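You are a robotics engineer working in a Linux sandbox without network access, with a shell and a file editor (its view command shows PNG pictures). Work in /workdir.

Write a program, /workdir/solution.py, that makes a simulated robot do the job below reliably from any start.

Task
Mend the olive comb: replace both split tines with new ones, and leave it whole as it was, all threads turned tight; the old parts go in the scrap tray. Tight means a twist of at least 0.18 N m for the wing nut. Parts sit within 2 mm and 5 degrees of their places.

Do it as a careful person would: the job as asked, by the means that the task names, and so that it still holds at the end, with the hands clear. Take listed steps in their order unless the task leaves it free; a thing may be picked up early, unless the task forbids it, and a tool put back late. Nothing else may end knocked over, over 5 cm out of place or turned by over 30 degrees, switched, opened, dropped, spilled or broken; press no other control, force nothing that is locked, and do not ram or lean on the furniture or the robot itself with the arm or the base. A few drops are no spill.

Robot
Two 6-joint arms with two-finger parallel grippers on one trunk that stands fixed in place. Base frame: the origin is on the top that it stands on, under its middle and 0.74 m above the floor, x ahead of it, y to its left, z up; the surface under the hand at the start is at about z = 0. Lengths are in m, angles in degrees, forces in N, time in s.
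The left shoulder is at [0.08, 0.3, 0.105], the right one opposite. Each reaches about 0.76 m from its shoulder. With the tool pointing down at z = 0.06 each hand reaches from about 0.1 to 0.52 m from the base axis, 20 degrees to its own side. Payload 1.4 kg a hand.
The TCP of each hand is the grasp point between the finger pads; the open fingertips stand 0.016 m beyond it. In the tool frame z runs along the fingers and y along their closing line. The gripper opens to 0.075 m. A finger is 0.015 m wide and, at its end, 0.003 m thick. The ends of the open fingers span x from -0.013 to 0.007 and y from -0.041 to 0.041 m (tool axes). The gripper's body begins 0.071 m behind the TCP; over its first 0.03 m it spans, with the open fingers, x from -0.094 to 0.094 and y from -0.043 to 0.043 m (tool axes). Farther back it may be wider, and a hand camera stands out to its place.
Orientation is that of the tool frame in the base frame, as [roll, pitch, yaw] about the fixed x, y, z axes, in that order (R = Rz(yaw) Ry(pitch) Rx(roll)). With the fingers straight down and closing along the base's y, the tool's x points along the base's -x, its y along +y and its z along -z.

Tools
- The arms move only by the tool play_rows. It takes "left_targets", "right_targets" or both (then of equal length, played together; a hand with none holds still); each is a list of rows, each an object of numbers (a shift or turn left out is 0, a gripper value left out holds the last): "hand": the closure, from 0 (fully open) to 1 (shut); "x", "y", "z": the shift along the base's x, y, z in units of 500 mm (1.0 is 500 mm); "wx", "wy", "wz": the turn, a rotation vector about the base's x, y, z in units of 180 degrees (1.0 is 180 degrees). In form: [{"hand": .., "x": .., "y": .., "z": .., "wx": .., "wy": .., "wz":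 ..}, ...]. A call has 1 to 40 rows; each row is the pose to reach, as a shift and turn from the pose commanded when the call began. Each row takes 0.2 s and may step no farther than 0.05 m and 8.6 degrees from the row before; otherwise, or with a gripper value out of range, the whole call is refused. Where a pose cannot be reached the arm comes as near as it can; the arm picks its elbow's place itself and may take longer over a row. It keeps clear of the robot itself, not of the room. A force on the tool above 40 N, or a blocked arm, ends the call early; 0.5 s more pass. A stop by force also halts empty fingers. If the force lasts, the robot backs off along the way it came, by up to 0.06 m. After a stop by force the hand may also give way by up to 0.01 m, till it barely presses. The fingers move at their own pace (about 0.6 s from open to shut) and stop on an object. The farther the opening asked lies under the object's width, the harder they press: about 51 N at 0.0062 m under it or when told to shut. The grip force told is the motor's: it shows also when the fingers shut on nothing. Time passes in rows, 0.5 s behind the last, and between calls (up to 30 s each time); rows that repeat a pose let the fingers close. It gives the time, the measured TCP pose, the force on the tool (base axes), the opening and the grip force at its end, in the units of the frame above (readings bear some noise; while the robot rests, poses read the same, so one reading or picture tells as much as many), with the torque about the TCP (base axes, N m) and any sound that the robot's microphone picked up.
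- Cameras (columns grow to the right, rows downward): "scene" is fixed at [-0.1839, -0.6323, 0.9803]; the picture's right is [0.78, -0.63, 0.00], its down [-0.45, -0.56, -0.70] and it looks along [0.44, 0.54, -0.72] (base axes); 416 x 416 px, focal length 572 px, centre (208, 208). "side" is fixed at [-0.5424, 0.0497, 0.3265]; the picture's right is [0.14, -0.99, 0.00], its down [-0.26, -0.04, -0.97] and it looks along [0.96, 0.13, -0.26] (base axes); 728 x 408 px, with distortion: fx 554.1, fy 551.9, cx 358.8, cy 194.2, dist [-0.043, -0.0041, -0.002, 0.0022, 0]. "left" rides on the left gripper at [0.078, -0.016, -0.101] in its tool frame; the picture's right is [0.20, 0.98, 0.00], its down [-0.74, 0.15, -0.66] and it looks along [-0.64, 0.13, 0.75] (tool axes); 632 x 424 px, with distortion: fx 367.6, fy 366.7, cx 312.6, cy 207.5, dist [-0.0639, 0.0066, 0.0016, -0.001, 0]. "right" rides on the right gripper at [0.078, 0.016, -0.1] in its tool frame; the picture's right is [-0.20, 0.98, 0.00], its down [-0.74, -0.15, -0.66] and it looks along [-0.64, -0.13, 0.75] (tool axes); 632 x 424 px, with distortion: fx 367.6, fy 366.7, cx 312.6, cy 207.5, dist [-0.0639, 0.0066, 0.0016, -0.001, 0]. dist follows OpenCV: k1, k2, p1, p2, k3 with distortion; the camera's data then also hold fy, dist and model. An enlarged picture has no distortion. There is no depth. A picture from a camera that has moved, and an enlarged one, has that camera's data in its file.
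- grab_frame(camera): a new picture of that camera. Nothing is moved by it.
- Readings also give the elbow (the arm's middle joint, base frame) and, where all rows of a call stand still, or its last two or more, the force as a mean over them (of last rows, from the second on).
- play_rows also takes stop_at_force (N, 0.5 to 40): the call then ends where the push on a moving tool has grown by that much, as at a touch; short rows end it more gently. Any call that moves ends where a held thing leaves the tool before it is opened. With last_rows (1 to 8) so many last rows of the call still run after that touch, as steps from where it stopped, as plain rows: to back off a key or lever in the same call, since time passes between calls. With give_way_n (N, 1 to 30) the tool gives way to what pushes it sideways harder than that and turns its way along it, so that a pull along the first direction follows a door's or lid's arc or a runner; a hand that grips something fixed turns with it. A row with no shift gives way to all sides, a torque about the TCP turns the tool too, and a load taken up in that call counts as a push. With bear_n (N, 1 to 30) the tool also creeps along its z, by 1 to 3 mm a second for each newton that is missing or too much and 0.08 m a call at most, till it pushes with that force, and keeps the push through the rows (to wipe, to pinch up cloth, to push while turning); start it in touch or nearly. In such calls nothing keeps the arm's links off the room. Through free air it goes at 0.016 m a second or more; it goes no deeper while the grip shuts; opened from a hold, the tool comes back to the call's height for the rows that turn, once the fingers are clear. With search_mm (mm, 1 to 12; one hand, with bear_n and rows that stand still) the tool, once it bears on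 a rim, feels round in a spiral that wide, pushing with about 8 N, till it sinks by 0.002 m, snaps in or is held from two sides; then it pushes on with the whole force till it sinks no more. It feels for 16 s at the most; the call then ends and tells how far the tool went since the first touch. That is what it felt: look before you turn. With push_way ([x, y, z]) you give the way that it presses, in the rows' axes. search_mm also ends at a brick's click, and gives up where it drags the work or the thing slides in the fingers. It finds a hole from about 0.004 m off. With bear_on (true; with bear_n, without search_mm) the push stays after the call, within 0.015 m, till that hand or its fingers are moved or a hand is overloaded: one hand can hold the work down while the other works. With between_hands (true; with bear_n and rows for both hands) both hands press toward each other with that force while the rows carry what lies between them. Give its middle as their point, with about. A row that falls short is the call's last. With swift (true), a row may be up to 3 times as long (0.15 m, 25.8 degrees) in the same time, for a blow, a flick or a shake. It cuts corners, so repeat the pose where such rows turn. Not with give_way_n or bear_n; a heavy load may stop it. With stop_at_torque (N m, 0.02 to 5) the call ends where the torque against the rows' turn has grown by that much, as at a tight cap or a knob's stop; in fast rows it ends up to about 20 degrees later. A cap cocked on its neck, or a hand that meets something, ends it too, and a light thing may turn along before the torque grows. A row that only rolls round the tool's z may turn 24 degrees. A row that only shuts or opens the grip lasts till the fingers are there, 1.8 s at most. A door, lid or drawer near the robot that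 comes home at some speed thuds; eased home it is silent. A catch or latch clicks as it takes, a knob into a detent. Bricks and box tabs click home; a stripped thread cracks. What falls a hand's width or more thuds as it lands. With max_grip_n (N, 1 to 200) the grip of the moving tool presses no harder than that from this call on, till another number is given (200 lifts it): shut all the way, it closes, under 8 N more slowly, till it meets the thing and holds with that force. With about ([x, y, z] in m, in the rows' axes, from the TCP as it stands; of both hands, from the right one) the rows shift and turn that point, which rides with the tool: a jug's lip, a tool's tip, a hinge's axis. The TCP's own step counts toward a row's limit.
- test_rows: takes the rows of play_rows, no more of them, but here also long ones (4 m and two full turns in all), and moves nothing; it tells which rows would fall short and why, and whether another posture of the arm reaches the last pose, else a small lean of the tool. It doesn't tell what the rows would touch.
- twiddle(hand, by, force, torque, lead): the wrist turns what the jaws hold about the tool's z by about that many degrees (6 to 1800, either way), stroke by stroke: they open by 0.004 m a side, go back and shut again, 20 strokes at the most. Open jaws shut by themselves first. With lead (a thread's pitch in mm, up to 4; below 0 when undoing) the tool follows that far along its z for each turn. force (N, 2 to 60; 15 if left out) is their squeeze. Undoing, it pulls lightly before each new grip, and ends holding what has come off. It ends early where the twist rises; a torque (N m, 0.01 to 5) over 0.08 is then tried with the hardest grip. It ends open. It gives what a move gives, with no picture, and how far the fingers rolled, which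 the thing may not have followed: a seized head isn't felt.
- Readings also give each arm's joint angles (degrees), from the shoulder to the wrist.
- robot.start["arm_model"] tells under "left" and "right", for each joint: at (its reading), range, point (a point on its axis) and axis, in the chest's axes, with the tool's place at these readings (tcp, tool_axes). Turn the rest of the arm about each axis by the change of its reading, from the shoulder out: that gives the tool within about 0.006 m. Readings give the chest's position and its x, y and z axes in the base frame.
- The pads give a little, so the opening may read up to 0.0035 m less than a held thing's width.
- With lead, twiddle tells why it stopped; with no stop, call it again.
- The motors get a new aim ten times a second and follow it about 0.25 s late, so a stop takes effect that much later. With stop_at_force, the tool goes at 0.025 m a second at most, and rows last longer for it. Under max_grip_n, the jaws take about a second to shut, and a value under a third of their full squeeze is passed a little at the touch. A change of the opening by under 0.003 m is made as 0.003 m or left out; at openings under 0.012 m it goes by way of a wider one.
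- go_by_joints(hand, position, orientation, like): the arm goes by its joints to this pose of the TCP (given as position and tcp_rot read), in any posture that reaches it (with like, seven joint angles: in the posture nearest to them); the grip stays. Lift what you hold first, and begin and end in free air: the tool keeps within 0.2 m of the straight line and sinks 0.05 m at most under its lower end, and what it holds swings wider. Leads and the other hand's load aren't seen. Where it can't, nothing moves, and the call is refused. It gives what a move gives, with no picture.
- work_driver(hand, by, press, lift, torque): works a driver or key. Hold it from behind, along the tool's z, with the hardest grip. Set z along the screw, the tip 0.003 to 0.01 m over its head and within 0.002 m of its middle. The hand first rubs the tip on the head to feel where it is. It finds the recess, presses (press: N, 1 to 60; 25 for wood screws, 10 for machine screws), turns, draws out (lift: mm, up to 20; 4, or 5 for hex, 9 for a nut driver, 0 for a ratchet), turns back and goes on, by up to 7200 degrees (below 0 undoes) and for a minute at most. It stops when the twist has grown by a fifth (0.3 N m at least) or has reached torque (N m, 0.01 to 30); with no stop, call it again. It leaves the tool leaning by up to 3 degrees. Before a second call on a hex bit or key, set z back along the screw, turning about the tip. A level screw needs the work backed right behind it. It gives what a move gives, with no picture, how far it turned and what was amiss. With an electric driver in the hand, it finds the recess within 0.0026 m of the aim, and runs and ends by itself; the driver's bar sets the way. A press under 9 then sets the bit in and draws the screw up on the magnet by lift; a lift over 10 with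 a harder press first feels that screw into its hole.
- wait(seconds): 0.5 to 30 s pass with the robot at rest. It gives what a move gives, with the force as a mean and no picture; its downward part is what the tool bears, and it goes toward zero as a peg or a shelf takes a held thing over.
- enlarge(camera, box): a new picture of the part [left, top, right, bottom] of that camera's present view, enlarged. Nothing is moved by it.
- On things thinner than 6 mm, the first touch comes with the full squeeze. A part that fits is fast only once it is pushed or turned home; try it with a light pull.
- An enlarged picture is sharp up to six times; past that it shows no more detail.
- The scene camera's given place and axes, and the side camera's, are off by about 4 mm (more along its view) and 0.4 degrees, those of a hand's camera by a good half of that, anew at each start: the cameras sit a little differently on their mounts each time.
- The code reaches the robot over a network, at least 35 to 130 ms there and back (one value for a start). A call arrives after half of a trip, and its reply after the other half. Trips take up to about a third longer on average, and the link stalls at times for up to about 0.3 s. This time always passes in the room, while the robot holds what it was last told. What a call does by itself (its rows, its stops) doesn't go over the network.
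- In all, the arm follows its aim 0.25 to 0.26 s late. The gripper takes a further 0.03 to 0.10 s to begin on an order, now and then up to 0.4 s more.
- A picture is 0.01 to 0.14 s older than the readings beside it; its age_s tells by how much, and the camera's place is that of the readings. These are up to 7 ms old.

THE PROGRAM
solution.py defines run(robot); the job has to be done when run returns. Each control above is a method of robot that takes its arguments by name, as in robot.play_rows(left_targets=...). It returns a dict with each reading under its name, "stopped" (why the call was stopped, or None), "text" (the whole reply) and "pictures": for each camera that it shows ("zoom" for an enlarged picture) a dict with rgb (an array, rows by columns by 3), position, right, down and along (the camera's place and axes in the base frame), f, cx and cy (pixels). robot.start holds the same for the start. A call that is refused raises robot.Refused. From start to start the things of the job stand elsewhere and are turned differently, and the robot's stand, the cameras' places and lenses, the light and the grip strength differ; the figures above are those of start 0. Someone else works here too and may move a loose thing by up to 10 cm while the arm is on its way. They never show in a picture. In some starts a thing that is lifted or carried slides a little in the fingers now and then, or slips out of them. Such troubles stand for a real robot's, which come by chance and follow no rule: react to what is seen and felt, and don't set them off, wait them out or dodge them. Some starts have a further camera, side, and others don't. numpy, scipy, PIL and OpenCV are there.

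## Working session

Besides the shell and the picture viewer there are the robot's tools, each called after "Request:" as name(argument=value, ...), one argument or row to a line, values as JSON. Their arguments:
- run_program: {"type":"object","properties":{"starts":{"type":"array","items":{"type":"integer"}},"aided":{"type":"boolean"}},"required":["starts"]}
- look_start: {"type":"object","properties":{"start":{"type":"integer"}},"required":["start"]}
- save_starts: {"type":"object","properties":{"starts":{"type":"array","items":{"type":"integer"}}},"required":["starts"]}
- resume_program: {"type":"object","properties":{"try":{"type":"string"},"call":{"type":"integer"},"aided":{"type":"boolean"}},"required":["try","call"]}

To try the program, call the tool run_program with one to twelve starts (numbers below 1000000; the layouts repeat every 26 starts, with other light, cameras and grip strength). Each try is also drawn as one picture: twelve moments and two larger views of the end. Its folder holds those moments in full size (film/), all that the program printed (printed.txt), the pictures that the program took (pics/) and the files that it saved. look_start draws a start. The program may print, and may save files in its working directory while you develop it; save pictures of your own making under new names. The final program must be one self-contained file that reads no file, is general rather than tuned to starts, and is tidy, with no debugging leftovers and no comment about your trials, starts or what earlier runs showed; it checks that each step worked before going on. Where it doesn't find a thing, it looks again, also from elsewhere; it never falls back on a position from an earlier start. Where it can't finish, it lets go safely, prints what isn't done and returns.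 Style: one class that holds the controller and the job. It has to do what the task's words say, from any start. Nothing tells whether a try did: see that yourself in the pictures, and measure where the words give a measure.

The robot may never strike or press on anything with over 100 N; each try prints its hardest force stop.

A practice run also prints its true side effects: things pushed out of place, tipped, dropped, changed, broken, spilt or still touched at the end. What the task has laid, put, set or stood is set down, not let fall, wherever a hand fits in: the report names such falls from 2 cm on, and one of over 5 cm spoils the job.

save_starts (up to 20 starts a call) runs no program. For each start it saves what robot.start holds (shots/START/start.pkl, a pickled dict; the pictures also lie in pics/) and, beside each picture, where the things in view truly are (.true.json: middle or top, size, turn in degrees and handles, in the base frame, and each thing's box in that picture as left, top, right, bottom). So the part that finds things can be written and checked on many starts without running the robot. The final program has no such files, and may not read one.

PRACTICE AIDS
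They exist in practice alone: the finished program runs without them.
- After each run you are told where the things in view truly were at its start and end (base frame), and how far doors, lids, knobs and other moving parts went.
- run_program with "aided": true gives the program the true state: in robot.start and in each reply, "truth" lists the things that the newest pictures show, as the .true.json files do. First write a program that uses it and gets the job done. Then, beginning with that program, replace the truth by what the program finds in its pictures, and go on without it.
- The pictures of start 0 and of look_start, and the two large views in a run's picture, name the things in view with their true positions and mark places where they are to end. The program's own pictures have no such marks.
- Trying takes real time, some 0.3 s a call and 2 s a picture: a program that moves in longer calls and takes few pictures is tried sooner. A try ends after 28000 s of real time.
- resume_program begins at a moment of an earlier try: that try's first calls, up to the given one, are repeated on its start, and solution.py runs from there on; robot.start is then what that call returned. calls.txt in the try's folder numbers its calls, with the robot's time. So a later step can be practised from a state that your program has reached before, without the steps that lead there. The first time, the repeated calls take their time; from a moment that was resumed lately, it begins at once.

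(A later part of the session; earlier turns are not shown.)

```bash
cd /workdir && cat src/d_robot.py
```

```text
# --------------------------------------------------------------------------------- the robot

NUTS = ("first nut", "second nut")
SPARES = ("first spare", "second spare")
NUT_NIP, NUT_OPENING, NUT_LIFT = 9, 23, 27
HOLD_DOWN = 25  # N on a nut that is being tightened, so that the comb does not turn with it
TIGHT = 0.37  # N m read at the wrist; about 0.1 of it is the joints' friction and the reading's noise
DIRECTIONS = np.arange(-180, 180, 6.0)


def way_to_hold(turns, opening, widths, grips, rest=EYE, goals=EYE[None], lift=45):
    """A way to hold a kind of part.

    The turns leave the part looking the same. The fingers come with this opening and shut to
    within these widths; grips are the tool's poses on the part, the best first. So held, the part
    is lifted by lift off the table and lies there as in rest; let go as in one of the goals, it
    comes to lie the right way up.
    """
    return Record(turns=turns, opening=opening, widths=widths, grips=list(grips), rest=rest,
                  goals=goals, lift=lift)


def shallow_grips(frame, heights, tilts):
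    """Grips on a frame that take it with the very tips of the fingers."""
    return (frame @ grip_pose(*grid(heights, tilts)) @ move(z=-1.5)).reshape(-1, 4, 4)


TINE_TURNS, HALF_TURNS = spin("z", np.arange(0, 360, 15.0)), spin("z", [0, 180])
BAR_TURNS = np.vstack([HALF_TURNS, HALF_TURNS @ move(z=11.8) @ spin("x", 180)])
ALONG_BAR = move(np.array([[0], [-45], [45]]))
LYING_GRIPS = shallow_grips(EYE, [43, 28, 60], [90, 70, 110, 50, 25, -70, -90, -110])
HANDLING = {
    "tine": way_to_hold(TINE_TURNS, 20, (5, 13.5), [
        *grip_pose(*np.transpose([(66, 10), (66, 20), (66, 0), (64, 30), (66, -15), (58, 40)])),
        *shallow_grips(EYE, [43], [52, 58, 64, -58]), *LYING_GRIPS], LYING),
    "split": way_to_hold(TINE_TURNS, 20, (5, 13.5), [
        *grip_pose(*np.transpose([(60, 52), (43, 50), (62, 40), (64, 28), (66, 12)])),
        *LYING_GRIPS, *shallow_grips(EYE, [43], [58, 125])], LYING),
    "nut": way_to_hold(HALF_TURNS, NUT_OPENING, (13.5, 18), grip_pose(NUT_NIP, [0, 8, 15, 22, 30])),
    "bar": way_to_hold(BAR_TURNS, 48, (30, 36), grip_pose(7, [0, 8, 15, -10, -20])),
}
# The ways to hold a part that has fallen, in the order in which they are tried.
FALLEN = {
    "nut": [way_to_hold(HALF_TURNS, NUT_OPENING, (13.5, 18),
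                        shallow_grips(EYE, [7], [0, 15, -15, 30, -30])),
            way_to_hold(spin("z", [0, 10, -10, 19, -19, 180, 170, -170, 161, -161]), 50, (34, 42),
                        shallow_grips(spin("z", 90), [17], np.arange(-180, 180, 4)),
                        rest=move(z=14) @ spin("x", 122),
                        goals=(move(z=[0, 5, 5, 8, 8, 18, 18, 19, 19])
                               @ spin("x", [0, 28, -28, 20, -20, 30, -30, 36, -36])))],
    "bar": [way_to_hold(BAR_TURNS, 44, (30, 36), shallow_grips(ALONG_BAR, [7], [0, 15, -15]), lift=84),
            way_to_hold(BAR_TURNS, 26, (9, 14),
                        shallow_grips(ALONG_BAR @ move(z=6) @ spin("x", -90), [10], [0, 15, -15]),
                        rest=move(z=17) @ spin("x", 90),
                        goals=move(z=22) @ spin("x", [55, -55]), lift=84)],
}
FALLEN["tine"] = FALLEN["split"] = [
    way_to_hold(TINE_TURNS, 18, (5, 13.5), LYING_GRIPS, LYING, LYING @ HALF_TURNS, 60)]


class CombMender:
    """Keeps a model of the things on the table, and mends the comb with it.

    A thing's place is given in the frame of its parent: another thing, a hand, or None for the
    table. Its place is None while it has not been found. Steps raise RuntimeError when they fail.
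    """

    def __init__(self, robot):
        self.robot, self.state = robot, robot.start
        self.lenses, self.whites = dict(robot.start["pictures"]), {}
        self.rng = np.random.default_rng(0)
        self.arms = {}
        for hand in SIDES:
            mount = inv(self.reading(hand)) @ camera_pose(self.lenses[hand])
            self.arms[hand] = Record(offsets=np.zeros(6), base=BASES[hand], given_mount=mount,
                                     mount=mount, aim=self.reading(hand), aim_known=False,
                                     lag=LAG, sag=np.zeros(6), lead=np.zeros(6), calibrated=False,
                                     parked=False, barred=[])
        self.free_space = np.vstack([self.arm_spheres(hand) for hand in SIDES])
        parts = [("leaflet", "leaflet", None, None), ("comb", "body", None, None),
                 ("block", "block", None, None), ("tray", "tray", None, None),
                 ("bar", "bar", "comb", move(z=BAR_SEAT))]
        parts += [(name, "nut", "comb", move(x, 0, NUT_SEAT)) for name, x in zip(NUTS, STUD_PLACES)]
        parts += [(name, "tine", "block", move(x, 0, SPARE_SEAT))
                  for name, x in zip(SPARES, SPARE_PLACES)]
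        parts += [(f"tine {number}", "tine", "comb", move(x, 0, TINE_SEAT))
                  for number, x in enumerate(TINE_PLACES, 1)]
        self.things = {name: Record(kind=kind, parent=parent, place=place, seats={parent: place},
                                    rest=EYE, hold=None)
                       for name, kind, parent, place in parts}
        self.orange, self.split, self.lost = {}, {}, {}
        self.home, self.leaflet_doubt = None, 20

    # ---- the model

    def reading(self, hand):
        pose = move(*np.array(self.state[hand + "_position"]) * 1000)
        pose[:3, :3] = Rotation.from_euler("xyz", self.state[hand + "_tcp_rot"], True).as_matrix()
        return pose

    def joints(self, hand):
        return inverse(BASES[hand], self.reading(hand)) + self.arms[hand].offsets

    def posture(self, hand, poses):
        return inverse(self.arms[hand].base, poses)

    def tool(self, hand, joints):
        return forward(self.arms[hand].base, joints)

    def room(self, hand, joints):
        return joint_room(joints - self.arms[hand].offsets)

    def reach(self, hand, poses):
        return self.room(hand, self.posture(hand, poses))

    def opening(self, hand):
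        return self.state[hand + "_gripper_width"] * 1000

    def pose(self, name):
        """Where a thing or a hand's tool is."""
        if name is None:
            return EYE
        if name in SIDES:
            return self.tool(name, self.joints(name))
        return self.pose(self.things[name].parent) @ self.things[name].place

    def level(self, name):
        """A standing thing's pose without the small lean and height that the arm's errors lend it."""
        root = self.things[self.root(name)]
        return flatten(root.place @ inv(root.rest)) @ root.rest @ inv(root.place) @ self.pose(name)

    def attach(self, name, parent, pose):
        self.things[name].parent, self.things[name].place = parent, inv(self.pose(parent)) @ pose

    def put(self, name, parent, place):
        """Note a part's place on a parent; on the table, it then rests in just that attitude."""
        thing = self.things[name]
        thing.parent, thing.place, thing.rest = parent, place, inv(flatten(place)) @ place

    def handling(self, name):
        return self.things[name].hold or HANDLING[self.things[name].kind]

    def children(self, name):
        return [child for child, thing in self.things.items() if thing.parent == name]

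    def family(self, name):
        return [name] + [part for child in self.children(name) for part in self.family(child)]

    def root(self, name):
        parent = None if name in SIDES else self.things[name].parent
        return name if parent is None else self.root(parent)

    def shape(self, name):
        return SHAPES[self.things[name].kind]

    def known(self):
        """The things that stand somewhere known and are not in a hand."""
        return [name for name in self.things if self.root(name) not in SIDES
                and self.things[self.root(name)].place is not None]

    def corners(self, name):
        points = np.vstack([solid.starts for solid in self.shape(name).solids])
        return apply(self.pose(name), points)

    def spheres(self, hand, joints, opening, loaded=True):
        """Middles and radii of spheres on the arm, with the hand and its load last."""
        last = [hand_spheres(hand, round(opening))]
        for name in self.children(hand) if loaded else ():
            last.append(moved(self.things[name].place, self.shape(name).spheres))
        groups = LINK_SPHERES + [np.vstack(last)]
        points = [apply(frame, group[:, :3])
                  for frame, group in zip(link_frames(self.arms[hand].base, joints), groups)]
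        return np.concatenate(points, -2), np.concatenate([group[:, 3] for group in groups])

    def arm_spheres(self, hand):
        return np.column_stack(self.spheres(hand, self.joints(hand), self.opening(hand), False))

    # ---- planning

    def walls(self):
        """Directions and distances of the nearest walls there may be behind and beside the leaflet."""
        angles = np.array([72, 90, 108, -15, 15, 165, 195])
        ways = spin("z", yaw_of(self.pose("leaflet")) + angles)[:, :3, 0].T
        margins = np.where(np.abs(angles - 90) < 45, 20, 150)
        limits = [(self.free_space[:, :3] @ ways + self.free_space[:, 3:]).max(0) + margins]
        for name in set(self.children(None)) & set(self.known()):
            limits.append((self.corners(name) @ ways).max(0) + (25 if name == "leaflet" else 110))
        return ways, np.max(limits, 0)

    def gaps(self, points, radii, skip=()):
        """For each set of spheres, its least distance from the things, the pole and the walls."""
        known, spheres = self.known(), numbered(points, radii)
        least = np.full(len(points), float(FAR))
        lower_gaps(least, spheres, FIXTURES)
        for root in set(self.children(None)) & set(known):
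            origin, local = inv(self.pose(root)), moved(inv(self.pose(root)), spheres)
            local[:, 3] += self.leaflet_doubt if root == "leaflet" else 0
            if self.children(root):
                local = local[near_boxes(local, np.vstack([self.shape(root).boxes, LOAD_SPACE]))]
            for name in set(self.family(root)) - set(skip):
                lower_gaps(least, moved(inv(origin @ self.pose(name)), local), self.shape(name).boxes)
        if "leaflet" in known:
            ways, limits = self.walls()
            large = radii > 8
            room = limits - points[:, large] @ ways - radii[large, None]
            least = np.minimum(least, room.min((1, 2), initial=FAR))
        return least

    def clearance(self, hand, joints, opening, skip=(), loaded=True):
        """For each posture, the arm's least distance from anything."""
        points, radii = self.spheres(hand, joints, opening, loaded)
        base, wrist = len(LINK_SPHERES[0]), sum(map(len, LINK_SPHERES[:4]))
        least = self.gaps(points[:, base:], radii[base:], skip)
        unknown = {"comb", "block"} - set(self.known())
        # The fingertips may brush the table; the rest of the hand keeps off it.
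        heights = (points[..., 2] - np.where(radii > 2, radii + 2, -4.5))[:, wrist:] - 110 * bool(unknown)
        barred = [joint_distance(joints, posture) - 35 for posture in self.arms[hand].barred]
        least = np.min([least, heights.min(1), own_gaps(hand, joints), *barred], 0)
        for other in SIDES:
            if other != hand and self.arms[other].parked:
                boxes = np.insert(self.arm_spheres(other), [3, 3, 3], 0, 1)
                lower_gaps(least, numbered(points[:, radii > 2], radii[radii > 2] + 20),
                           boxes[boxes[:, 6] > 8])
        return least

    def choose(self, hand, poses, costs, lift, opening, shut=None, skip=(), need=1.5, margin=0):
        """Index and cost of the best tool pose that the hand can reach from lift above it."""
        heights = np.linspace(0, lift, int(lift / 30) + 2) if lift else np.zeros(1)
        joints = self.posture(hand, move(z=heights)[:, None] @ poses)
        room, body = self.room(hand, joints).min(0), hand_spheres(hand, 20)[::-3]
        lowest = (poses[:, 2, :3] @ body[:, :3].T + poses[:, 2, 3:] - body[:, 3]).min(1)
        costs = np.where((room > 1.5 + margin) & (lowest > -4), costs + 20 / (np.abs(room) + 3), np.inf)
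        order, best = np.argsort(costs)[:np.isfinite(costs).sum()], (None, np.inf)
        for rank, chunk in enumerate(np.split(order[:1500], [12, 24, 48, 96, 200, 400, 700, 1100])):
            if not len(chunk) or costs[chunk[0]] + 1 + rank ** 2 / 3 > best[1]:
                break
            gaps = self.clearance(hand, joints[:, chunk].reshape(-1, 6), opening, skip, False)
            gaps = gaps.reshape(len(heights), -1).min(0)
            totals = np.where(gaps > need, costs[chunk] + 12 / (np.abs(gaps) + 1), np.inf)
            if shut and totals.min() < best[1]:
                totals[self.clearance(hand, joints[0, chunk], shut, skip, False) < need - 1] = np.inf
            if totals.min() < best[1]:
                best = chunk[totals.argmin()], totals.min()
        return best

    def route(self, hand, goal, opening):
        """Postures to pass through on a free way to goal."""
        start = self.joints(hand)
        nodes = ends = np.array([start, goal])
        at_ends = self.clearance(hand, ends, opening)
        raised = self.posture(hand, move(z=[[60], [120], [180]]) @ self.tool(hand, ends)).reshape(-1, 6)

        def free(joints):
            away = joint_distance(joints[:, None], ends)
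            need = np.minimum((at_ends - 1.5 + away * wide / 175).min(1), wide)
            return self.clearance(hand, joints, opening) > need

        @lru_cache(None)
        def linked(i, j):
            return free(joint_line(nodes[i], nodes[j], 10)).all()

        for count, wide in ((0, 18), (150, 18), (20, 14), (300, 12), (40, 8), (600, 8)):
            linked.cache_clear()
            if count:
                between = start + self.rng.uniform(-0.3, 1.3, (count, 1)).clip(0, 1) * (goal - start)
                size = self.rng.uniform(0.1, 1, (count, 1))
                shifts = size * self.rng.normal([0, 0, 70], [70, 70, 50], (count, 3))
                tries = self.posture(hand, move(*shifts.T) @ self.tool(hand, between))
                tries += size ** 2 * self.rng.normal(0, [8, 5, 5, 12, 8, 25], (count, 6))
                tries = np.vstack([tries, raised]).clip(LOWEST + 6, HIGHEST - 6)
                tries = tries[self.room(hand, tries) > 2]
                nodes = np.vstack([ends, tries[free(tries)]])
            path = shortest_path(joint_distance(nodes[:, None], nodes) ** 1.6 + 200, linked)
            if path:
                return nodes[path]
        raise RuntimeError(f"no free way for the {hand} arm")

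    # ---- moving

    def send(self, hand, aims, openings=None):
        """Command the tool, a row for each pose as the motors would read it."""
        arm = self.arms[hand]
        self.restore_aim(hand)
        openings = np.broadcast_to(np.nan if openings is None else openings, len(aims))
        for first in range(0, len(aims), 40):
            chunk = aims[first:first + 40]
            steps = difference(arm.aim, chunk) / [500, 500, 500, 180, 180, 180]
            rows = [dict(zip(("x", "y", "z", "wx", "wy", "wz"), step.tolist())) for step in steps]
            for row, opening in zip(rows, openings[first:]):
                if np.isfinite(opening):
                    row["hand"] = float(1 - opening / WIDEST)
            strides = difference(np.concatenate([[arm.aim], chunk[:-1]]), chunk)
            swift = bool(norm(strides[:, :3], axis=1).max() > 48
                         or norm(strides[:, 3:], axis=1).max() > 8.4)
            self.state = self.robot.play_rows(**{hand + "_targets": rows}, swift=swift)
            arm.aim, arm.parked = chunk[-1], False
            if self.state["stopped"] or "out of reach" in self.state["text"]:
                arm.aim, arm.aim_known = self.reading(hand), False
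                if "meet the robot" in self.state["text"]:
                    arm.barred.append(self.joints(hand))
                    raise RuntimeError(f"the {hand} arm comes too near the robot's body")
                if self.state["stopped"] or len(aims) > 1:
                    raise RuntimeError(f"the {hand} arm fell short: {self.state['stopped']}")

    def command(self, hand, joints, openings=None):
        motors = (joints - self.arms[hand].offsets).clip(LOWEST, HIGHEST)
        self.send(hand, forward(BASES[hand], motors), openings)

    def play(self, hand, way, openings=None, press=0.0, trim=0.0):
        """Move through postures, leading each joint by its lag and by what it takes to press."""
        arm, leads = self.arms[hand], []
        for change in np.diff(way, axis=0, prepend=[self.joints(hand)]):
            arm.lead = np.clip(arm.lead + 2 * change, -arm.lag, arm.lag)
            leads.append(arm.lead + arm.sag)
        self.command(hand, way + leads + np.reshape(press, (-1, 1)) * strain(way) + trim, openings)

    def follow(self, hand, poses, openings=None, press=0.0, trim=0.0):
        self.play(hand, self.posture(hand, np.asarray(poses)), openings, press, trim)

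    def restore_aim(self, hand):
        """Make the robot's commanded pose known again, by commanding the one it stands in."""
        arm = self.arms[hand]
        if not arm.aim_known:
            motors = inverse(BASES[hand], self.reading(hand)).clip(LOWEST + 0.5, HIGHEST - 0.5)
            aim, arm.aim, arm.aim_known = forward(BASES[hand], motors), self.reading(hand), True
            self.state = self.robot.go_by_joints(
                hand=hand, position=(aim[:3, 3] / 1000).tolist(),
                orientation=Rotation.from_matrix(aim[:3, :3]).as_euler("xyz", True).tolist(),
                like=list(self.state[hand + "_joint angles"]))
            arm.aim = aim

    def back_off(self, hand):
        """Draw the hand away from anything that it may be touching."""
        steps = np.stack(grid([0, -1, 1], [0, -1, 1], [0, 1]), -1)
        shifts = move(*(12 * steps.T / norm(steps, axis=1).clip(1)))
        way = [self.joints(hand)]
        while len(way) < 8:
            tries = self.posture(hand, shifts @ self.tool(hand, way[-1]))
            gaps = self.clearance(hand, tries, self.opening(hand))
            if gaps[0] > -3:
                break
            way.append(tries[(gaps + 10 * self.room(hand, tries).clip(max=0)).argmax()])
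        if len(way) > 1:
            self.note("back off", len(way), gaps.max())  # DEV
            self.play(hand, np.array(way[1:]))

    def travel(self, hand, pose, opening=None):
        """Go to a pose by a free way, and learn the joints' friction from how they arrive."""
        self.back_off(hand)
        nodes = self.route(hand, self.posture(hand, pose), max(opening or 0, self.opening(hand)))
        way = [joint_line(a, b, 55) for a, b in zip(nodes, nodes[1:])]
        self.play(hand, np.vstack(way), opening)
        arm, miss = self.arms[hand], np.clip(nodes[-1] - self.joints(hand), -0.6, 0.6)
        arm.sag = np.clip(arm.sag + 0.1 * miss, -0.5, 0.5)
        arm.lag = np.clip(arm.lag + 0.1 * miss * arm.lead / arm.lag, 0.1, 0.8)

    def slide(self, hand, pose, step=20, trim=0.0):
        self.follow(hand, line(self.pose(hand), pose, step), trim=trim)

    def grip(self, hand, opening):
        self.restore_aim(hand)
        self.send(hand, self.arms[hand].aim[None], opening)

    def nudge(self, hand, pose):
        """Shift the command by what the joints lack to reach pose."""
        aim, goal = inverse(BASES[hand], self.arms[hand].aim), self.posture(hand, pose)
        lead = aim - inverse(BASES[hand], self.reading(hand))
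        self.command(hand, goal + lead.clip(-1.5, 1.5)[None])

    def settle(self, hand, pose, tolerance):
        """Nudge the tool nearer to a pose, without bearing down again on what holds it up."""
        for _ in range(4):
            if is_near(self.pose(hand), pose, tolerance, 1):
                break
            self.nudge(hand, pose)
            pose = move(z=max(self.pose(hand)[2, 3] - pose[2, 3], 0)) @ pose

    def rise(self, hand):
        """Draw the hand straight up, clear of the things on the table, as far as it reaches."""
        poses = move(z=np.arange(0, max(135 - self.pose(hand)[2, 3], 9), 8)) @ self.pose(hand)
        reached = np.cumprod(self.reach(hand, poses[1:]) > -0.5).sum()
        if reached:
            self.slide(hand, poses[reached], 12)

    def park(self, hand, swing=None):
        """Fold the arm up, away from the work or else turned outward by about swing."""
        swings, reaches = grid(np.arange(-60, 91, 10), [215, 250, 285, 320])
        poses = (move(*BASES[hand][:2]) @ spin("z", swings * SIDES[hand]) @ move(reaches)
                 @ spin("z", 180) @ grip_pose(165, 15))
        costs = np.abs(swings - (30 if swing is None else swing)) / 20 + reaches / 50
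        for name in {"comb", "block", "tray"} & set(self.known()) if swing is None else ():
            costs += 25 * np.exp(-norm(poses[:, :2, 3] - self.pose(name)[:2, 3], axis=1) / 150)
        index, _ = self.choose(hand, poses, costs, 0, WIDEST, need=5)
        if index is not None and not is_near(self.pose(hand), poses[index], 20, 10):
            self.travel(hand, poses[index])
        self.arms[hand].parked = True

    def take_up(self, hand):
        """Get the other arm out of the way and this one ready for fine work."""
        for other in SIDES:
            if other != hand and not self.arms[other].parked:
                self.park(other)
        if not self.arms[hand].calibrated:
            self.calibrate(hand)
```

```bash
cd /workdir && cat src/e_sight.py
```

```text
    # ---- seeing

    def look(self, camera, middle=None, radius=0):
        """A view from a camera, enlarged on the ball of this radius round middle if one is given."""
        lens = self.lenses[camera]
        size = np.array(lens["rgb"].shape[1::-1])
        centre = half = size / 2
        if middle is not None:
            pose = self.pose(camera) @ self.arms[camera].mount if camera in SIDES else camera_pose(lens)
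            seen = apply(inv(pose), middle)
            scale = lens["f"] / max(seen[2], 30)
            half = half * np.clip(radius * scale / half[1], 1 / 6, 1)
            centre = np.clip(seen[:2] * scale + [lens["cx"], lens["cy"]], half, size - half)
        box = np.rint(np.r_[centre - half, centre + half]).astype(int).tolist()
        picture = self.robot.enlarge(camera=camera, box=box)["pictures"]["zoom"]
        view = make_view(picture, camera_pose(picture), self.whites.get(camera))
        view.camera, view.cover, self.whites[camera] = camera, [], view.white
        if camera in SIDES:
            arm = self.arms[camera]
            view.pose = self.pose(camera) @ arm.mount
            view.cover = [(hand_cover(self.opening(camera)), inv(arm.mount))]
        hide(view, np.vstack([POLE] + [self.arm_spheres(hand) for hand in SIDES if hand != camera]))
        self.keep(view)  # DEV
        return view

    def look_at(self, camera, name, pose=None):
        points = np.vstack([self.corners(part) for part in self.family(name)])
        if pose is not None:
            points = apply(pose @ inv(self.pose(name)), points)
        middle = (points.min(0) + points.max(0)) / 2
        return self.look(camera, middle, 1.1 * norm(points - middle, axis=1).max() + 12)

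    def surroundings(self, view, name, hollow=("tray",)):
        """The parts that a view may show beside a thing and what it carries."""
        others = self.known() + self.children(view.camera)
        return [(self.shape(other).solids, inv(view.pose) @ self.pose(other)) for other in others
                if other not in (*self.family(name), *hollow)] + view.cover

    def match(self, view, name, prior, cov, coarse=False):
        """Fit a thing with all that it carries to a view; the pose found is in the base frame."""
        origin = inv(self.pose(name))
        model = [(self.shape(part).solids, origin @ self.pose(part)) for part in self.family(name)]
        sight, prior = (view, model, self.surroundings(view, name)), inv(view.pose) @ prior
        start = search(sight, prior, cov, self.rng) if coarse else None
        found = fit([sight], prior, cov, start, (20, 10, 5, 3))
        self.note("match", view.camera, name, "q %.2f n %d" % (found.quality, found.count), to_vector(inv(prior) @ found.pose).round(1), coarse)  # DEV
        found.seen, found.pose = found.pose, view.pose @ found.pose
        found.good = found.quality > 0.48 and found.count >= 25
        return found

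    def match_standing(self, view, name, prior, shift, turn, coarse=False):
        """Fit a thing that rests on the table, within about shift and turn of the prior."""
        height, lean = (2, 4) if self.things[name].hold else (0.5, 0.3)
        cov = spread((shift, shift, height), (lean, lean, turn), inv(self.things[name].rest))
        if view.camera in SIDES:
            errors = (1.5, 0.6) if self.arms[view.camera].calibrated else (6, 2.5)
            cov = cov + spread(*errors, inv(prior) @ self.pose(view.camera))
        return self.match(view, name, prior, cov, coarse)

    def spot(self, view, name):
        """Search a whole view for a thing that rests on the table."""
        thing, matches = self.things[name], []
        before, thing.place = thing.place, thing.rest
        points = np.vstack([moved(self.pose(part), self.shape(part).probes)
                            for part in self.family(name)])
        thing.place = None

        def allowed(places):
            x, y, yaw = places.T
            good = (x > -80) & (np.hypot(x, y) < 1000)
            if name == "leaflet":
                return good & (y * np.cos(yaw * RAD) > (x + 100) * np.sin(yaw * RAD))
            return good & (self.gaps(np.c_[x, y, 0 * x + 10][:, None], np.zeros(1)) > 0)

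        least = points[:, 4].clip(0).sum() * {"leaflet": 0.35, "tray": 0.5}.get(name, 0.2)
        for merit, place in locate(view, points, allowed, self.rng, 3):
            self.note("spot", view.camera, name, "%.2f" % (merit / points[:, 4].clip(0).sum()), place.round())  # DEV
            if merit > least:
                least = max(least, 0.75 * merit)
                thing.place = planar(*place) @ thing.rest
                close = view if view.camera in SIDES else self.look_at(view.camera, name)
                matches.append(self.match_standing(close, name, thing.place, 6, 4))
        thing.place = before
        enough = 0 if thing.kind in ("nut", "tine", "split") else 80
        return [found for found in matches if found.good and found.count > enough]

    def search_table(self, names):
        """Look for things all over the table, swinging the arms about; gives those not found."""
        missing = list(names)
        for swing in (None, 50, 15, -25, 80, -55):
            for hand in SIDES if swing is not None else ():
                self.park(hand, swing)
            for camera in sorted(self.lenses, key=lambda camera: camera in SIDES):
                view = self.look(camera)
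                for name in list(missing):
                    matches = self.spot(view, name)
                    if matches:
                        self.things[name].place = best_of(matches).pose
                        self.things[name].place = self.level(name)
                        missing.remove(name)
                if not missing:
                    return []
        return missing

    def find(self, *names):
        missing = self.search_table(names)
        if missing:
            raise RuntimeError(f"cannot find the {' or the '.join(missing)}")

    def see(self, hand, name):
        """Correct a resting thing's place by the hand's camera; gives the view if it is in it."""
        prior = self.level(name)
        view = self.look_at(hand, name)
        found = self.match_standing(view, name, prior, 4, 3)
        if found.count < 50:
            return None
        if found.quality < 0.64:
            found = best_of([found, self.match_standing(view, name, prior, 15, 12, True)])
        if found.quality < 0.58:
            found = best_of([found] + self.spot(self.look(hand), name))
        if not found.good:
            self.lose(name)
        self.things[name].place = found.pose
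        return view

    def lose(self, name):
        self.lost[name] = self.pose(name)
        raise RuntimeError(f"the {name} is not where it was")

    def see_held(self, hand):
        """Measure how the part in the hand sits in the fingers; tells whether it could be made out."""
        name, = self.children(hand)
        view, pose = self.look_at(hand, name), self.pose(name)
        nip, is_nut = inv(self.things[name].place) @ NIP, self.things[name].kind == "nut"
        cov = spread((1.5, 0.5, 1.5), (1.5, 2, 6 if is_nut else 1), nip)
        found = self.match(view, name, pose, cov)
        if found.quality < 0.62:
            turns = (-24, -12, 12, 24) if is_nut else ()
            slipped = cov + spread((5, 0, 5), (0, 10, 0), nip)
            found = best_of([found, self.match(view, name, pose, slipped, True)]
                            + [self.match(view, name, pose @ spin("z", turn), cov) for turn in turns])
        if found.good:
            self.attach(name, hand, found.pose)
        return found.good

    def nut_on_stud(self, view, name):
        """Measure the direction of a nut's wings and its height; tells whether it is there."""
        pose, cov = self.pose(name), spread((0.3, 0.3, 1), (0.3, 0.3, 10))
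        found = self.match(view, name, pose, cov)
        if found.quality < 0.6:
            found = best_of([self.match(view, name, pose @ spin("z", yaw), cov)
                             for yaw in range(0, 180, 20)])
        if found.good:
            old, new = self.things[name].place, inv(self.pose("comb")) @ found.pose
            height = np.clip(0.7 * old[2, 3] + 0.3 * new[2, 3], NUT_SEAT - 1, STUD_TOP)
            self.things[name].place = move(old[0, 3], 0, height) @ spin("z", yaw_of(new))
            self.note("height %.2f seen %.2f" % (old[2, 3], new[2, 3]))  # DEV
        return found.good

    def sits(self, hand, name):
        """Whether a part is seen in its place on the comb or the block."""
        self.see(hand, self.root(name))
        pose = self.pose(name)
        found = self.match(self.look_at(hand, name), name, pose, spread((0.5, 0.5, 3), (1.5, 1.5, 0.5)))
        return found.good and is_near(pose, found.pose, 2.5, 5)

    def track(self, views, name):
        """The match of a part that lies anyhow on which some views agree best."""
        thing, solids, matches = self.things[name], self.shape(name).solids, []
        layers = [colour_layer(view, self.surroundings(view, name, ()), solids[0].material, self.rng)
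                  for view in views]
        middle = move(*np.mean([solid.middle for solid in solids], 0))
        poses = trace(layers, solids, RESTS[thing.kind][0], True, self.rng)
        for rest in RESTS[thing.kind]:
            poses += trace(layers, solids, rest, False, self.rng)
        for thing.place in poses:
            found, fits = Record(pose=thing.place, cov=spread(3, 10, middle)), []
            for view in views * 2:
                found = self.match(view, name, found.pose, found.cov + spread(1.5, 2, middle))
                fits.append((found.quality, found.count))
            qualities, counts = np.array(fits[len(views):]).T
            found.quality, found.count = qualities @ counts / max(counts.sum(), 1), counts.sum()
            found.good = found.quality > 0.48 and (counts >= 20).sum() > 1
            matches.append(found)
        thing.place = None
        self.note("track", name, "q %.2f" % best_of(matches).quality, best_of(matches).count, to_vector(best_of(matches).pose).round())  # DEV
        return best_of(matches)

    def views_of(self, hand, points):
        """Three views of some points, each from another side."""
        views, postures, middle = [], [], points.mean(0)
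        for _ in range(3):
            self.travel(hand, self.viewpoint(hand, points, WIDEST, postures), WIDEST)
            postures.append(self.joints(hand))
            views.append(self.look(hand, middle, 1.1 * norm(points - middle, axis=1).max() + 30))
        return views

    def is_seated(self, hand, name, near):
        """Whether a lost part is in a seat that it had, or was to have, near this point."""
        thing = self.things[name]
        for parent, place in thing.seats.items():
            if parent not in (None, "tray") and norm((self.pose(parent) @ place)[:2, 3] - near) < 40:
                thing.parent, thing.place = parent, place
                view = self.inspect(hand, parent)
                if thing.kind == "nut" and self.nut_on_stud(view, name) or self.sits(hand, name):
                    return True
        return False

    def seek(self, hand, name):
        """Look for a lost part in its seat, near where it was, and anywhere; tells if it is found."""
        thing, near = self.things[name], self.lost[name][:2, 3]
        if self.is_seated(hand, name, near):
            return True
        for size in (90, 160, 0, 240):
            thing.parent, thing.place, thing.rest = None, None, HANDLING[thing.kind].rest
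            if size:
                area = np.c_[border(size, size)[::3] + near, np.full(10, 20)]
                rough = self.track(self.views_of(hand, area), name)
                thing.place = rough.pose if rough.quality > 0.4 else None
            else:
                self.search_table([name])
            if thing.place is not None:
                found = self.track(self.views_of(hand, self.landmarks(name)), name)
                if found.good and found.count > 150 and found.quality > (0.52 if name in NUTS else 0.6):
                    thing.place = found.pose
                    lowest = self.corners(name)[:, 2].min()
                    self.put(name, None, move(z=-lowest * (lowest < 9)) @ found.pose)
                    return True
        return False

    def weigh_tines(self, view):
        """Add to each tine in the comb how orange its visible points look."""
        parts = [(self.shape(part).solids, inv(view.pose) @ self.pose(part))
                 for part in self.family("comb")] + view.cover
        orange = colour_maps(view, 1.5)[ORANGE]
        for name in self.children("comb"):
            if self.things[name].kind == "tine":
                seen = apply(inv(view.pose) @ self.pose(name), beads((0, 0, 35), (0, 0, 80), 0, 12)[:, :3])
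                pixels = project(view, seen)
                reach, _, _ = cast(parts, rays_of(view, pixels))
                shown = ((np.abs(reach - norm(seen, axis=1)) < 12) & (pixels > 0).all(1)
                         & (pixels < view.size - 1).all(1))
                self.orange.setdefault(name, []).extend(sample_at(orange, pixels[None])[0][shown])

    def viewpoint(self, hand, points, opening, avoid=()):
        """A free tool pose from which the hand's camera sees points, unlike the postures to avoid."""
        mount, lens = self.arms[hand].mount, self.lenses[hand]
        best = np.clip(0.7 * norm(np.ptp(points, axis=0)), 220, 380)
        heading, slope, away, roll, above, aside = self.rng.uniform(
            [0, 20, best - 30, -45, 0, -22], [360, 75, best + 320, 45, 22, 22], (25000, 6)).T
        poses = (move(*points.mean(0)) @ spin("z", heading) @ spin("x", -90 - slope) @ move(z=-away)
                 @ spin("z", roll) @ spin("x", -above) @ spin("y", aside) @ inv(mount))
        joints = self.posture(hand, poses)
        good = (self.room(hand, joints) > 2) & (poses[:, 2, 3] > 120)
        poses, joints = poses[good], joints[good]
        seen = apply(inv(poses @ mount), points).reshape(-1, 3)
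        cover = [(hand_cover(opening), inv(mount))]
        cover += [(self.shape(name).solids, inv(mount) @ self.things[name].place)
                  for name in self.children(hand)]
        covered = cast(cover, seen / norm(seen, axis=1)[:, None])[1] > 0
        outside = (np.abs(seen[:, :2]) * lens["f"] > seen[:, 2:] * [290, 185]).any(1)
        costs = (25 * (covered | outside).reshape(-1, len(points)).mean(1) + cramp(joints) / 3
                 + joint_distance(joints, self.joints(hand)) / 100 + np.abs(away[good] - best) / 35)
        if len(avoid):
            unlike = norm((joints[:, None] - avoid) * [1, 1, 1, 1, 1.5, 0.6], axis=2).min(1)
            costs = costs - np.minimum(unlike, 70) / 8
        index, _ = self.choose(hand, poses, costs, 0, WIDEST, need=22)
        if index is None:
            raise RuntimeError(f"the {hand} camera cannot be brought to look")
        return poses[index]

    def landmarks(self, name):
        """A few points spread over a thing and what it carries."""
        points = np.vstack([self.corners(part) for part in self.family(name)])
        chosen = [points[0]]
        while len(chosen) < 12:
            chosen.append(points[norm(points[:, None] - chosen, axis=2).min(1).argmax()])
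        return np.array(chosen)

    def inspect(self, hand, name):
        """Go and look at a resting thing."""
        self.travel(hand, self.viewpoint(hand, self.landmarks(name), self.opening(hand)))
        return self.see(hand, name) or self.lose(name)

    def peek(self, hand, name):
        """Look at a resting thing that is hidden from here, moving only a little aside if that does."""
        poses = self.pose(hand) @ move(y=SIDES[hand] * np.array([-50, 50]))
        index, _ = self.choose(hand, poses, np.array([0, 3]), 0, self.opening(hand), need=4)
        if index is not None:
            self.travel(hand, poses[index])
        return index is not None and self.see(hand, name) or self.inspect(hand, name)

    def calibrate(self, hand):
        """Find how the camera sits on the hand, and the joints' offsets, from views of the comb."""
        arm, fingers, views = self.arms[hand], [], []
        given = inv(arm.given_mount), spread((2.3, 2.3, 4.5), 0.25, arm.given_mount)
        for opening in (75, 45, 20, 60, 30) * 3:
            postures = [view.joints for view in views]
            self.travel(hand, self.viewpoint(hand, self.landmarks("comb"), opening, postures), opening)
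            if len(fingers) < 4:
                close = self.look(hand, apply(self.pose(hand), [-5, 0, 5]), 42)
                fingers.append((close, [(finger_solids(self.opening(hand)), EYE)], ()))
                seat = fit(fingers, *given, reaches=(40, 25, 15, 8, 5, 3))
                self.note("fingers q %.2f" % seat.quality, to_vector(seat.pose @ arm.given_mount).round(2))  # DEV
                arm.mount = inv(seat.pose)
            view = self.look(hand)
            found = self.match_standing(view, "comb", self.level("comb"), 6, 3, True)
            if not views or found.quality < 0.62:
                found = best_of([found] + self.spot(view, "comb"))
            if not found.good:
                self.find("comb")
                continue
            found = self.match(view, "comb", found.pose, spread(10, 5))
            found.joints, self.things["comb"].place = self.joints(hand) - arm.offsets, found.pose
            self.weigh_tines(view)
            views.append(found)
            while not self.solve_offsets(hand, views, seat) and len(views) > 1:
                del views[0]
            if len(views) == 5:
                arm.calibrated = True
                return
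        raise RuntimeError(f"cannot calibrate the {hand} arm")

    def solve_offsets(self, hand, views, seat):
        """Fit the offsets and the camera's seat to the views; tells whether they agree."""
        arm, anchor = self.arms[hand], flatten(self.pose("comb"))
        joints = np.array([view.joints for view in views])
        seen = np.array([view.seen for view in views])
        play = [spread(0.7, 0.25, inv(view.seen) @ seat.pose) for view in views]
        weights = inv(np.linalg.cholesky([view.cov + cov for view, cov in zip(views, play)]))
        usual = np.array([0.5, 0.6, 0.7, 2.5, 1.5, 2.7, 1.5, 100, 100, 100])

        def unpack(x):
            base = true_base(hand, x[:6]) + [0, 0, x[6]]
            return x[:6], base, anchor @ planar(*x[7:10]), inv(seat.pose @ from_vector(x[10:]))

        def misses(x):
            offsets, base, comb, mount = unpack(x)
            errors = to_vector(inv(forward(base, joints + offsets) @ mount @ seen) @ comb)
            return np.r_[(weights @ errors[..., None]).ravel(), x[:10] / usual,
                         np.linalg.solve(np.linalg.cholesky(seat.cov), x[10:])]

        solved = least_squares(misses, np.zeros(16), loss="soft_l1", f_scale=2)
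        self.note("offsets", len(views), solved.x[:7].round(2), "cost %.1f" % solved.cost, np.abs(solved.fun).max().round(1))  # DEV
        arm.offsets, arm.base, self.things["comb"].place, arm.mount = unpack(solved.x)
        return np.abs(solved.fun).max() < 7
```

```bash
cd /workdir && grep PROBE runs/036*/log.txt | cut -c1-260; cat probe.py | head -50; cat tl.sh sm.sh; cat build.py
```

```text
runs/036_start106/log.txt:1145 1465 PROBE second nut -1 2:0,0,-0.05 4:0,0,-0.15 6:0,0,-0.09 8:-1,0,-0.01 10:0,0,0.10 12:0,0,0.22 14:0,0,0.48 16:1,0,0.50 18:1,1,0.51 20:1,3,0.52 22:3,4,0.47
runs/036_start106/log.txt:1170 1490 PROBE first nut -1 2:0,0,-0.09 4:0,0,-0.09 6:0,0,-0.07 8:0,0,-0.01 10:0,0,0.02 12:0,0,0.28 14:-1,1,0.47 16:0,1,0.52 18:1,2,0.45 20:2,2,0.69 22:4,2,0.51 24:4,4,0.49
runs/036_start112/log.txt:693 953 PROBE second nut -1 2:0,0,-0.09 4:0,0,-0.12 6:0,0,-0.10 8:0,0,0.02 10:0,0,0.13 12:0,0,0.24 14:0,0,0.41 16:0,1,0.49 18:0,2,0.45 20:1,3,0.53 22:2,4,0.56
runs/036_start112/log.txt:715 975 PROBE first nut -1 2:0,0,-0.07 4:0,0,-0.14 6:0,0,-0.05 8:0,0,0.09 10:0,0,0.30 12:0,0,0.40 14:1,0,0.47 16:3,0,0.52 18:4,0,0.58 20:6,0,0.54 22:7,1,0.55 24:8,2,0.55
runs/036_start115/log.txt:791 1115 PROBE second nut -1 2:0,0,0.01 4:0,0,-0.01 6:0,0,-0.01 8:0,0,-0.03 10:0,0,0.15 12:1,0,0.35 14:1,2,0.27 16:2,3,0.28 18:4,3,0.34 20:5,4,0.32
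runs/036_start115/log.txt:809 1138 PROBE first nut -1 2:0,0,0.02 4:0,0,-0.03 6:0,0,-0.01 8:0,0,0.16 10:0,1,0.35 12:0,2,0.43 14:-1,4,0.51

def truth_(s, name):
    t = s.robot.last["truth"]; t = t["things"] if isinstance(t, dict) else t
    c = [x for x in t if x["name"] == "olive comb"][0]; p = s.pose(name)[:2, 3] / 1000
    n = min([x for x in t if x["name"] == "wing nut"], key=lambda x: norm(x["centre"][:2] - p))
    return wrap(n["yaw"] - c["yaw"]), c["yaw"]
def probe(s, name, way):
    plan = s.prepare_strokes(name, s.things[name].place[0, 3]); hand = plan.hand
    start, angle = s.grip_nut(name, plan, way, True)
    s.follow(hand, np.array([start] * 3), press=HOLD_DOWN * eased(2))
    n0, c0 = truth_(s, name); out = []; turned = 0
    while abs(turned) < min(50, abs(angle)):
        turned += way * 2
        s.follow(hand, s.screw(name, np.array([turned])) @ start, press=HOLD_DOWN)
        n, c = truth_(s, name)
        out.append("%d:%d,%d,%.2f" % (abs(turned), way * wrap(n - n0), way * wrap(c - c0), -way * s.state[hand + "_ft_torque"][2]))
        if abs(wrap(c - c0)) > 3 or abs(wrap(n - n0)) > 7: break
    s.note("PROBE", name, way, *out)
    end = s.screw(name, turned - way * 3) @ start
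    s.follow(hand, np.array([end] * 3), press=np.linspace(HOLD_DOWN, 0, 3))
    s.attach(name, "comb", s.screw(name, wrap(n - n0)) @ s.pose(name))
    s.follow(hand, s.way_back(name, end, 0), NUT_OPENING)
def steps_(s):
    yield from CombMender.steps(s)
    for name in NUTS[::-1]: yield "probe " + name, probe, s, name, -1
Dev.steps = steps_
# tl.sh RUN FROM TO [regex to drop]
awk -v a=$2 -v b=$3 '$1>=a && $1<=b' /workdir/runs/$1/log.txt | grep -v " match \|height\|fingers q\|offsets\|hover\|sinks${4:+\\|$4}" | sed 's/RuntimeError: //; s/\[.insist., //; s/  */ /g' | cut -c1-${W:-150}
for d in /workdir/runs/$1*; do echo "== ${d##*start}"; grep "DROPPED\|fallen\|TROUBLE\|RESULT.*False\|^[A-Za-z]*Error" $d/log.txt | grep -v "let fall" | sed "s/RuntimeError: //; s/ \['insist.*//; s/^\([0-9]*\) [0-9]* /\1 /; s/DROPPED \['\(.*\)'\].*/DROP \1/; s/fallen .* \(True\|False\)/\1/; s/True.*/ok/; s/TROUBLE/!/; s/False //; s/the //g" | cut -c1-70 | tr '\n' ';' | sed 's/;\([0-9]* DROP\)/\n\1/g' | cut -c1-${W:-420}; echo; done
"""build.py [final] [stop=TITLE] [troubles=N] [resume=RUN:CALL] [extra=file]"""
import sys,re,base64,zlib,glob
o=dict((a.split('=',1)+[1])[:2] for a in sys.argv[1:])
parts=[open(f).read().strip('\n') for f in sorted(glob.glob('/workdir/src/?_*.py'))]
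src=''
for p in parts: src+=('' if not src else '\n\n' if p.startswith(' ') else '\n\n\n')+p
src+='\n'
if 'final' in o:
    src=''.join(l for l in src.splitlines(True) if '# DEV' not in l)
else:
    saved=''
    if 'resume' in o:
        r,c=o['resume'].split(':'); d,=glob.glob(f'/workdir/runs/{r}*'); saved=base64.b64encode(zlib.compress(open(f'{d}/k/cp{int(c):04d}.pkl','rb').read())).decode(); print('resume',d.split('/')[-1],c)
    src+=f"\nSAVED={saved!r}\nSTOP={o.get('stop','')!r}\nTROUBLES={o.get('troubles',0)}\n"+open('/workdir/devtail.py').read()
    if 'extra' in o: src+=open(o['extra']).read()
compile(src,'solution.py','exec'); open('/workdir/solution.py','w').write(src); print(len(src.splitlines()),'lines')
```

```bash
cd /workdir && ls runs | grep ^037; W=170 bash tl.sh 037_start101 415 446; echo ----; W=170 bash tl.sh 037_start118 205 238; echo ---; W=170 bash tl.sh 037_start120 195 219; echo ---;  W=170 bash tl.sh 037_start71 720 744
```

```text
037_start101
037_start111
037_start113
037_start114
037_start116
037_start118
037_start120
037_start71
421 610 track second nut q 0.67 140.0 [ 151. -25. 24. -21. -178. 1.]
427 619 track second nut q 0.63 355.0 [ 151. -22. 29. -22. -179. 1.]
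427 619 fallen second nut False z 22 lean 180
428 629 relay second nut
428 629 pick second nut right cost 31.7 rank 11
431 641 spot right second nut 0.62 [ 235. -46. -158.]
431 641 spot right second nut 0.62 [234. -47. 20.]
431 641 spot right second nut 0.61 [145. -12. 40.]
438 648 closed on second nut 37.400000000000006
440 651 closed on second nut 37.400000000000006
441 651 TROUBLE no way to put the second nut in place 'recover', 'retrieve', 'pick', 'arrange', 'relay', 'lay_down', 'bring']
442 652 closed on second nut 37.400000000000006
443 654 TROUBLE no way to put the second nut in place 'recover', 'lay_down', 'bring']
444 654 closed on second nut 37.400000000000006
445 656 TROUBLE no way to put the second nut in place 'recover', 'lay_down', 'bring']
446 656 closed on second nut 37.400000000000006
----
206 361 closed on first spare 10.4
207 363 TEXT None time_s: 363.0 | left_position: [0.2732, 0.3005, 0.1791] | left_tcp_rot: [179.7, 16.7, 179.0] | left_ft_force: [2.5, 0.2, 1.3] | left_ft_torque: [-0.03, 
207 363 DROPPED ['first spare'] [414. 36. 199.]
207 363 TROUBLE let fall for practice 'toss', 'travel', 'play_']
208 364 closed on first spare 0.0
217 371 track first spare q 0.75 179.0 [ 383. 39. 2. -22. -77. -133.]
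223 382 track first spare q 0.82 318.0 [385. 40. 7. -47. 54. 84.]
223 382 fallen first spare False z 3 lean 65
223 382 pick first spare right cost 5.7 rank 2
231 395 closed on first spare 10.7
233 397 closed on first spare 10.7
234 397 TROUBLE no way to put the first spare in place 'recover', 'retrieve', 'lay_down', 'bring']
235 398 closed on first spare 10.7
236 400 TROUBLE no way to put the first spare in place 'recover', 'lay_down', 'bring']
237 401 closed on first spare 10.7
238 402 TROUBLE no way to put the first spare in place 'recover', 'lay_down', 'bring']
---
195 290 track first nut q 0.75 123.0 [233. -2. 6. 90. 33. 59.]
201 301 track first nut q 0.66 406.0 [232. 0. 10. 93. 31. 58.]
201 301 fallen first nut False z 10 lean 92
202 313 pick first nut right cost 28.0 rank 24
205 319 spot right first nut 0.90 [ 257. -11. -145.]
205 319 spot right first nut 0.87 [247. 10. 10.]
205 319 spot right first nut 0.81 [232. -14. 93.]
208 321 spot right first nut 0.88 [ 258. -13. -155.]
208 321 spot right first nut 0.84 [248. 9. 9.]
208 321 spot right first nut 0.78 [234. -18. 102.]
213 326 closed on first nut 37.8
215 329 closed on first nut 37.8
216 329 TROUBLE no way to put the first nut in place 'recover', 'retrieve', 'lay_down', 'bring']
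217 330 closed on first nut 37.8
218 332 TROUBLE no way to put the first nut in place 'recover', 'lay_down', 'bring']
219 333 closed on first nut 37.8
---
726 1208 track tine 5 q 0.71 213.0 [ 261. -125. 5. -115. 28. 109.]
732 1216 track tine 5 q 0.69 329.0 [ 262. -125. 9. -116. 28. 109.]
732 1216 fallen tine 5 True z 10 lean 94
732 1216 pick tine 5 right cost 10.8 rank 16
738 1228 closed on tine 5 8.8
740 1231 closed on tine 5 8.8
741 1231 TROUBLE no way to put the tine 5 in place 'recover', 'retrieve', 'lay_down', 'bring']
742 1232 closed on tine 5 8.8
743 1234 TROUBLE no way to put the tine 5 in place 'recover', 'lay_down', 'bring']
744 1235 closed on tine 5 8.8
```

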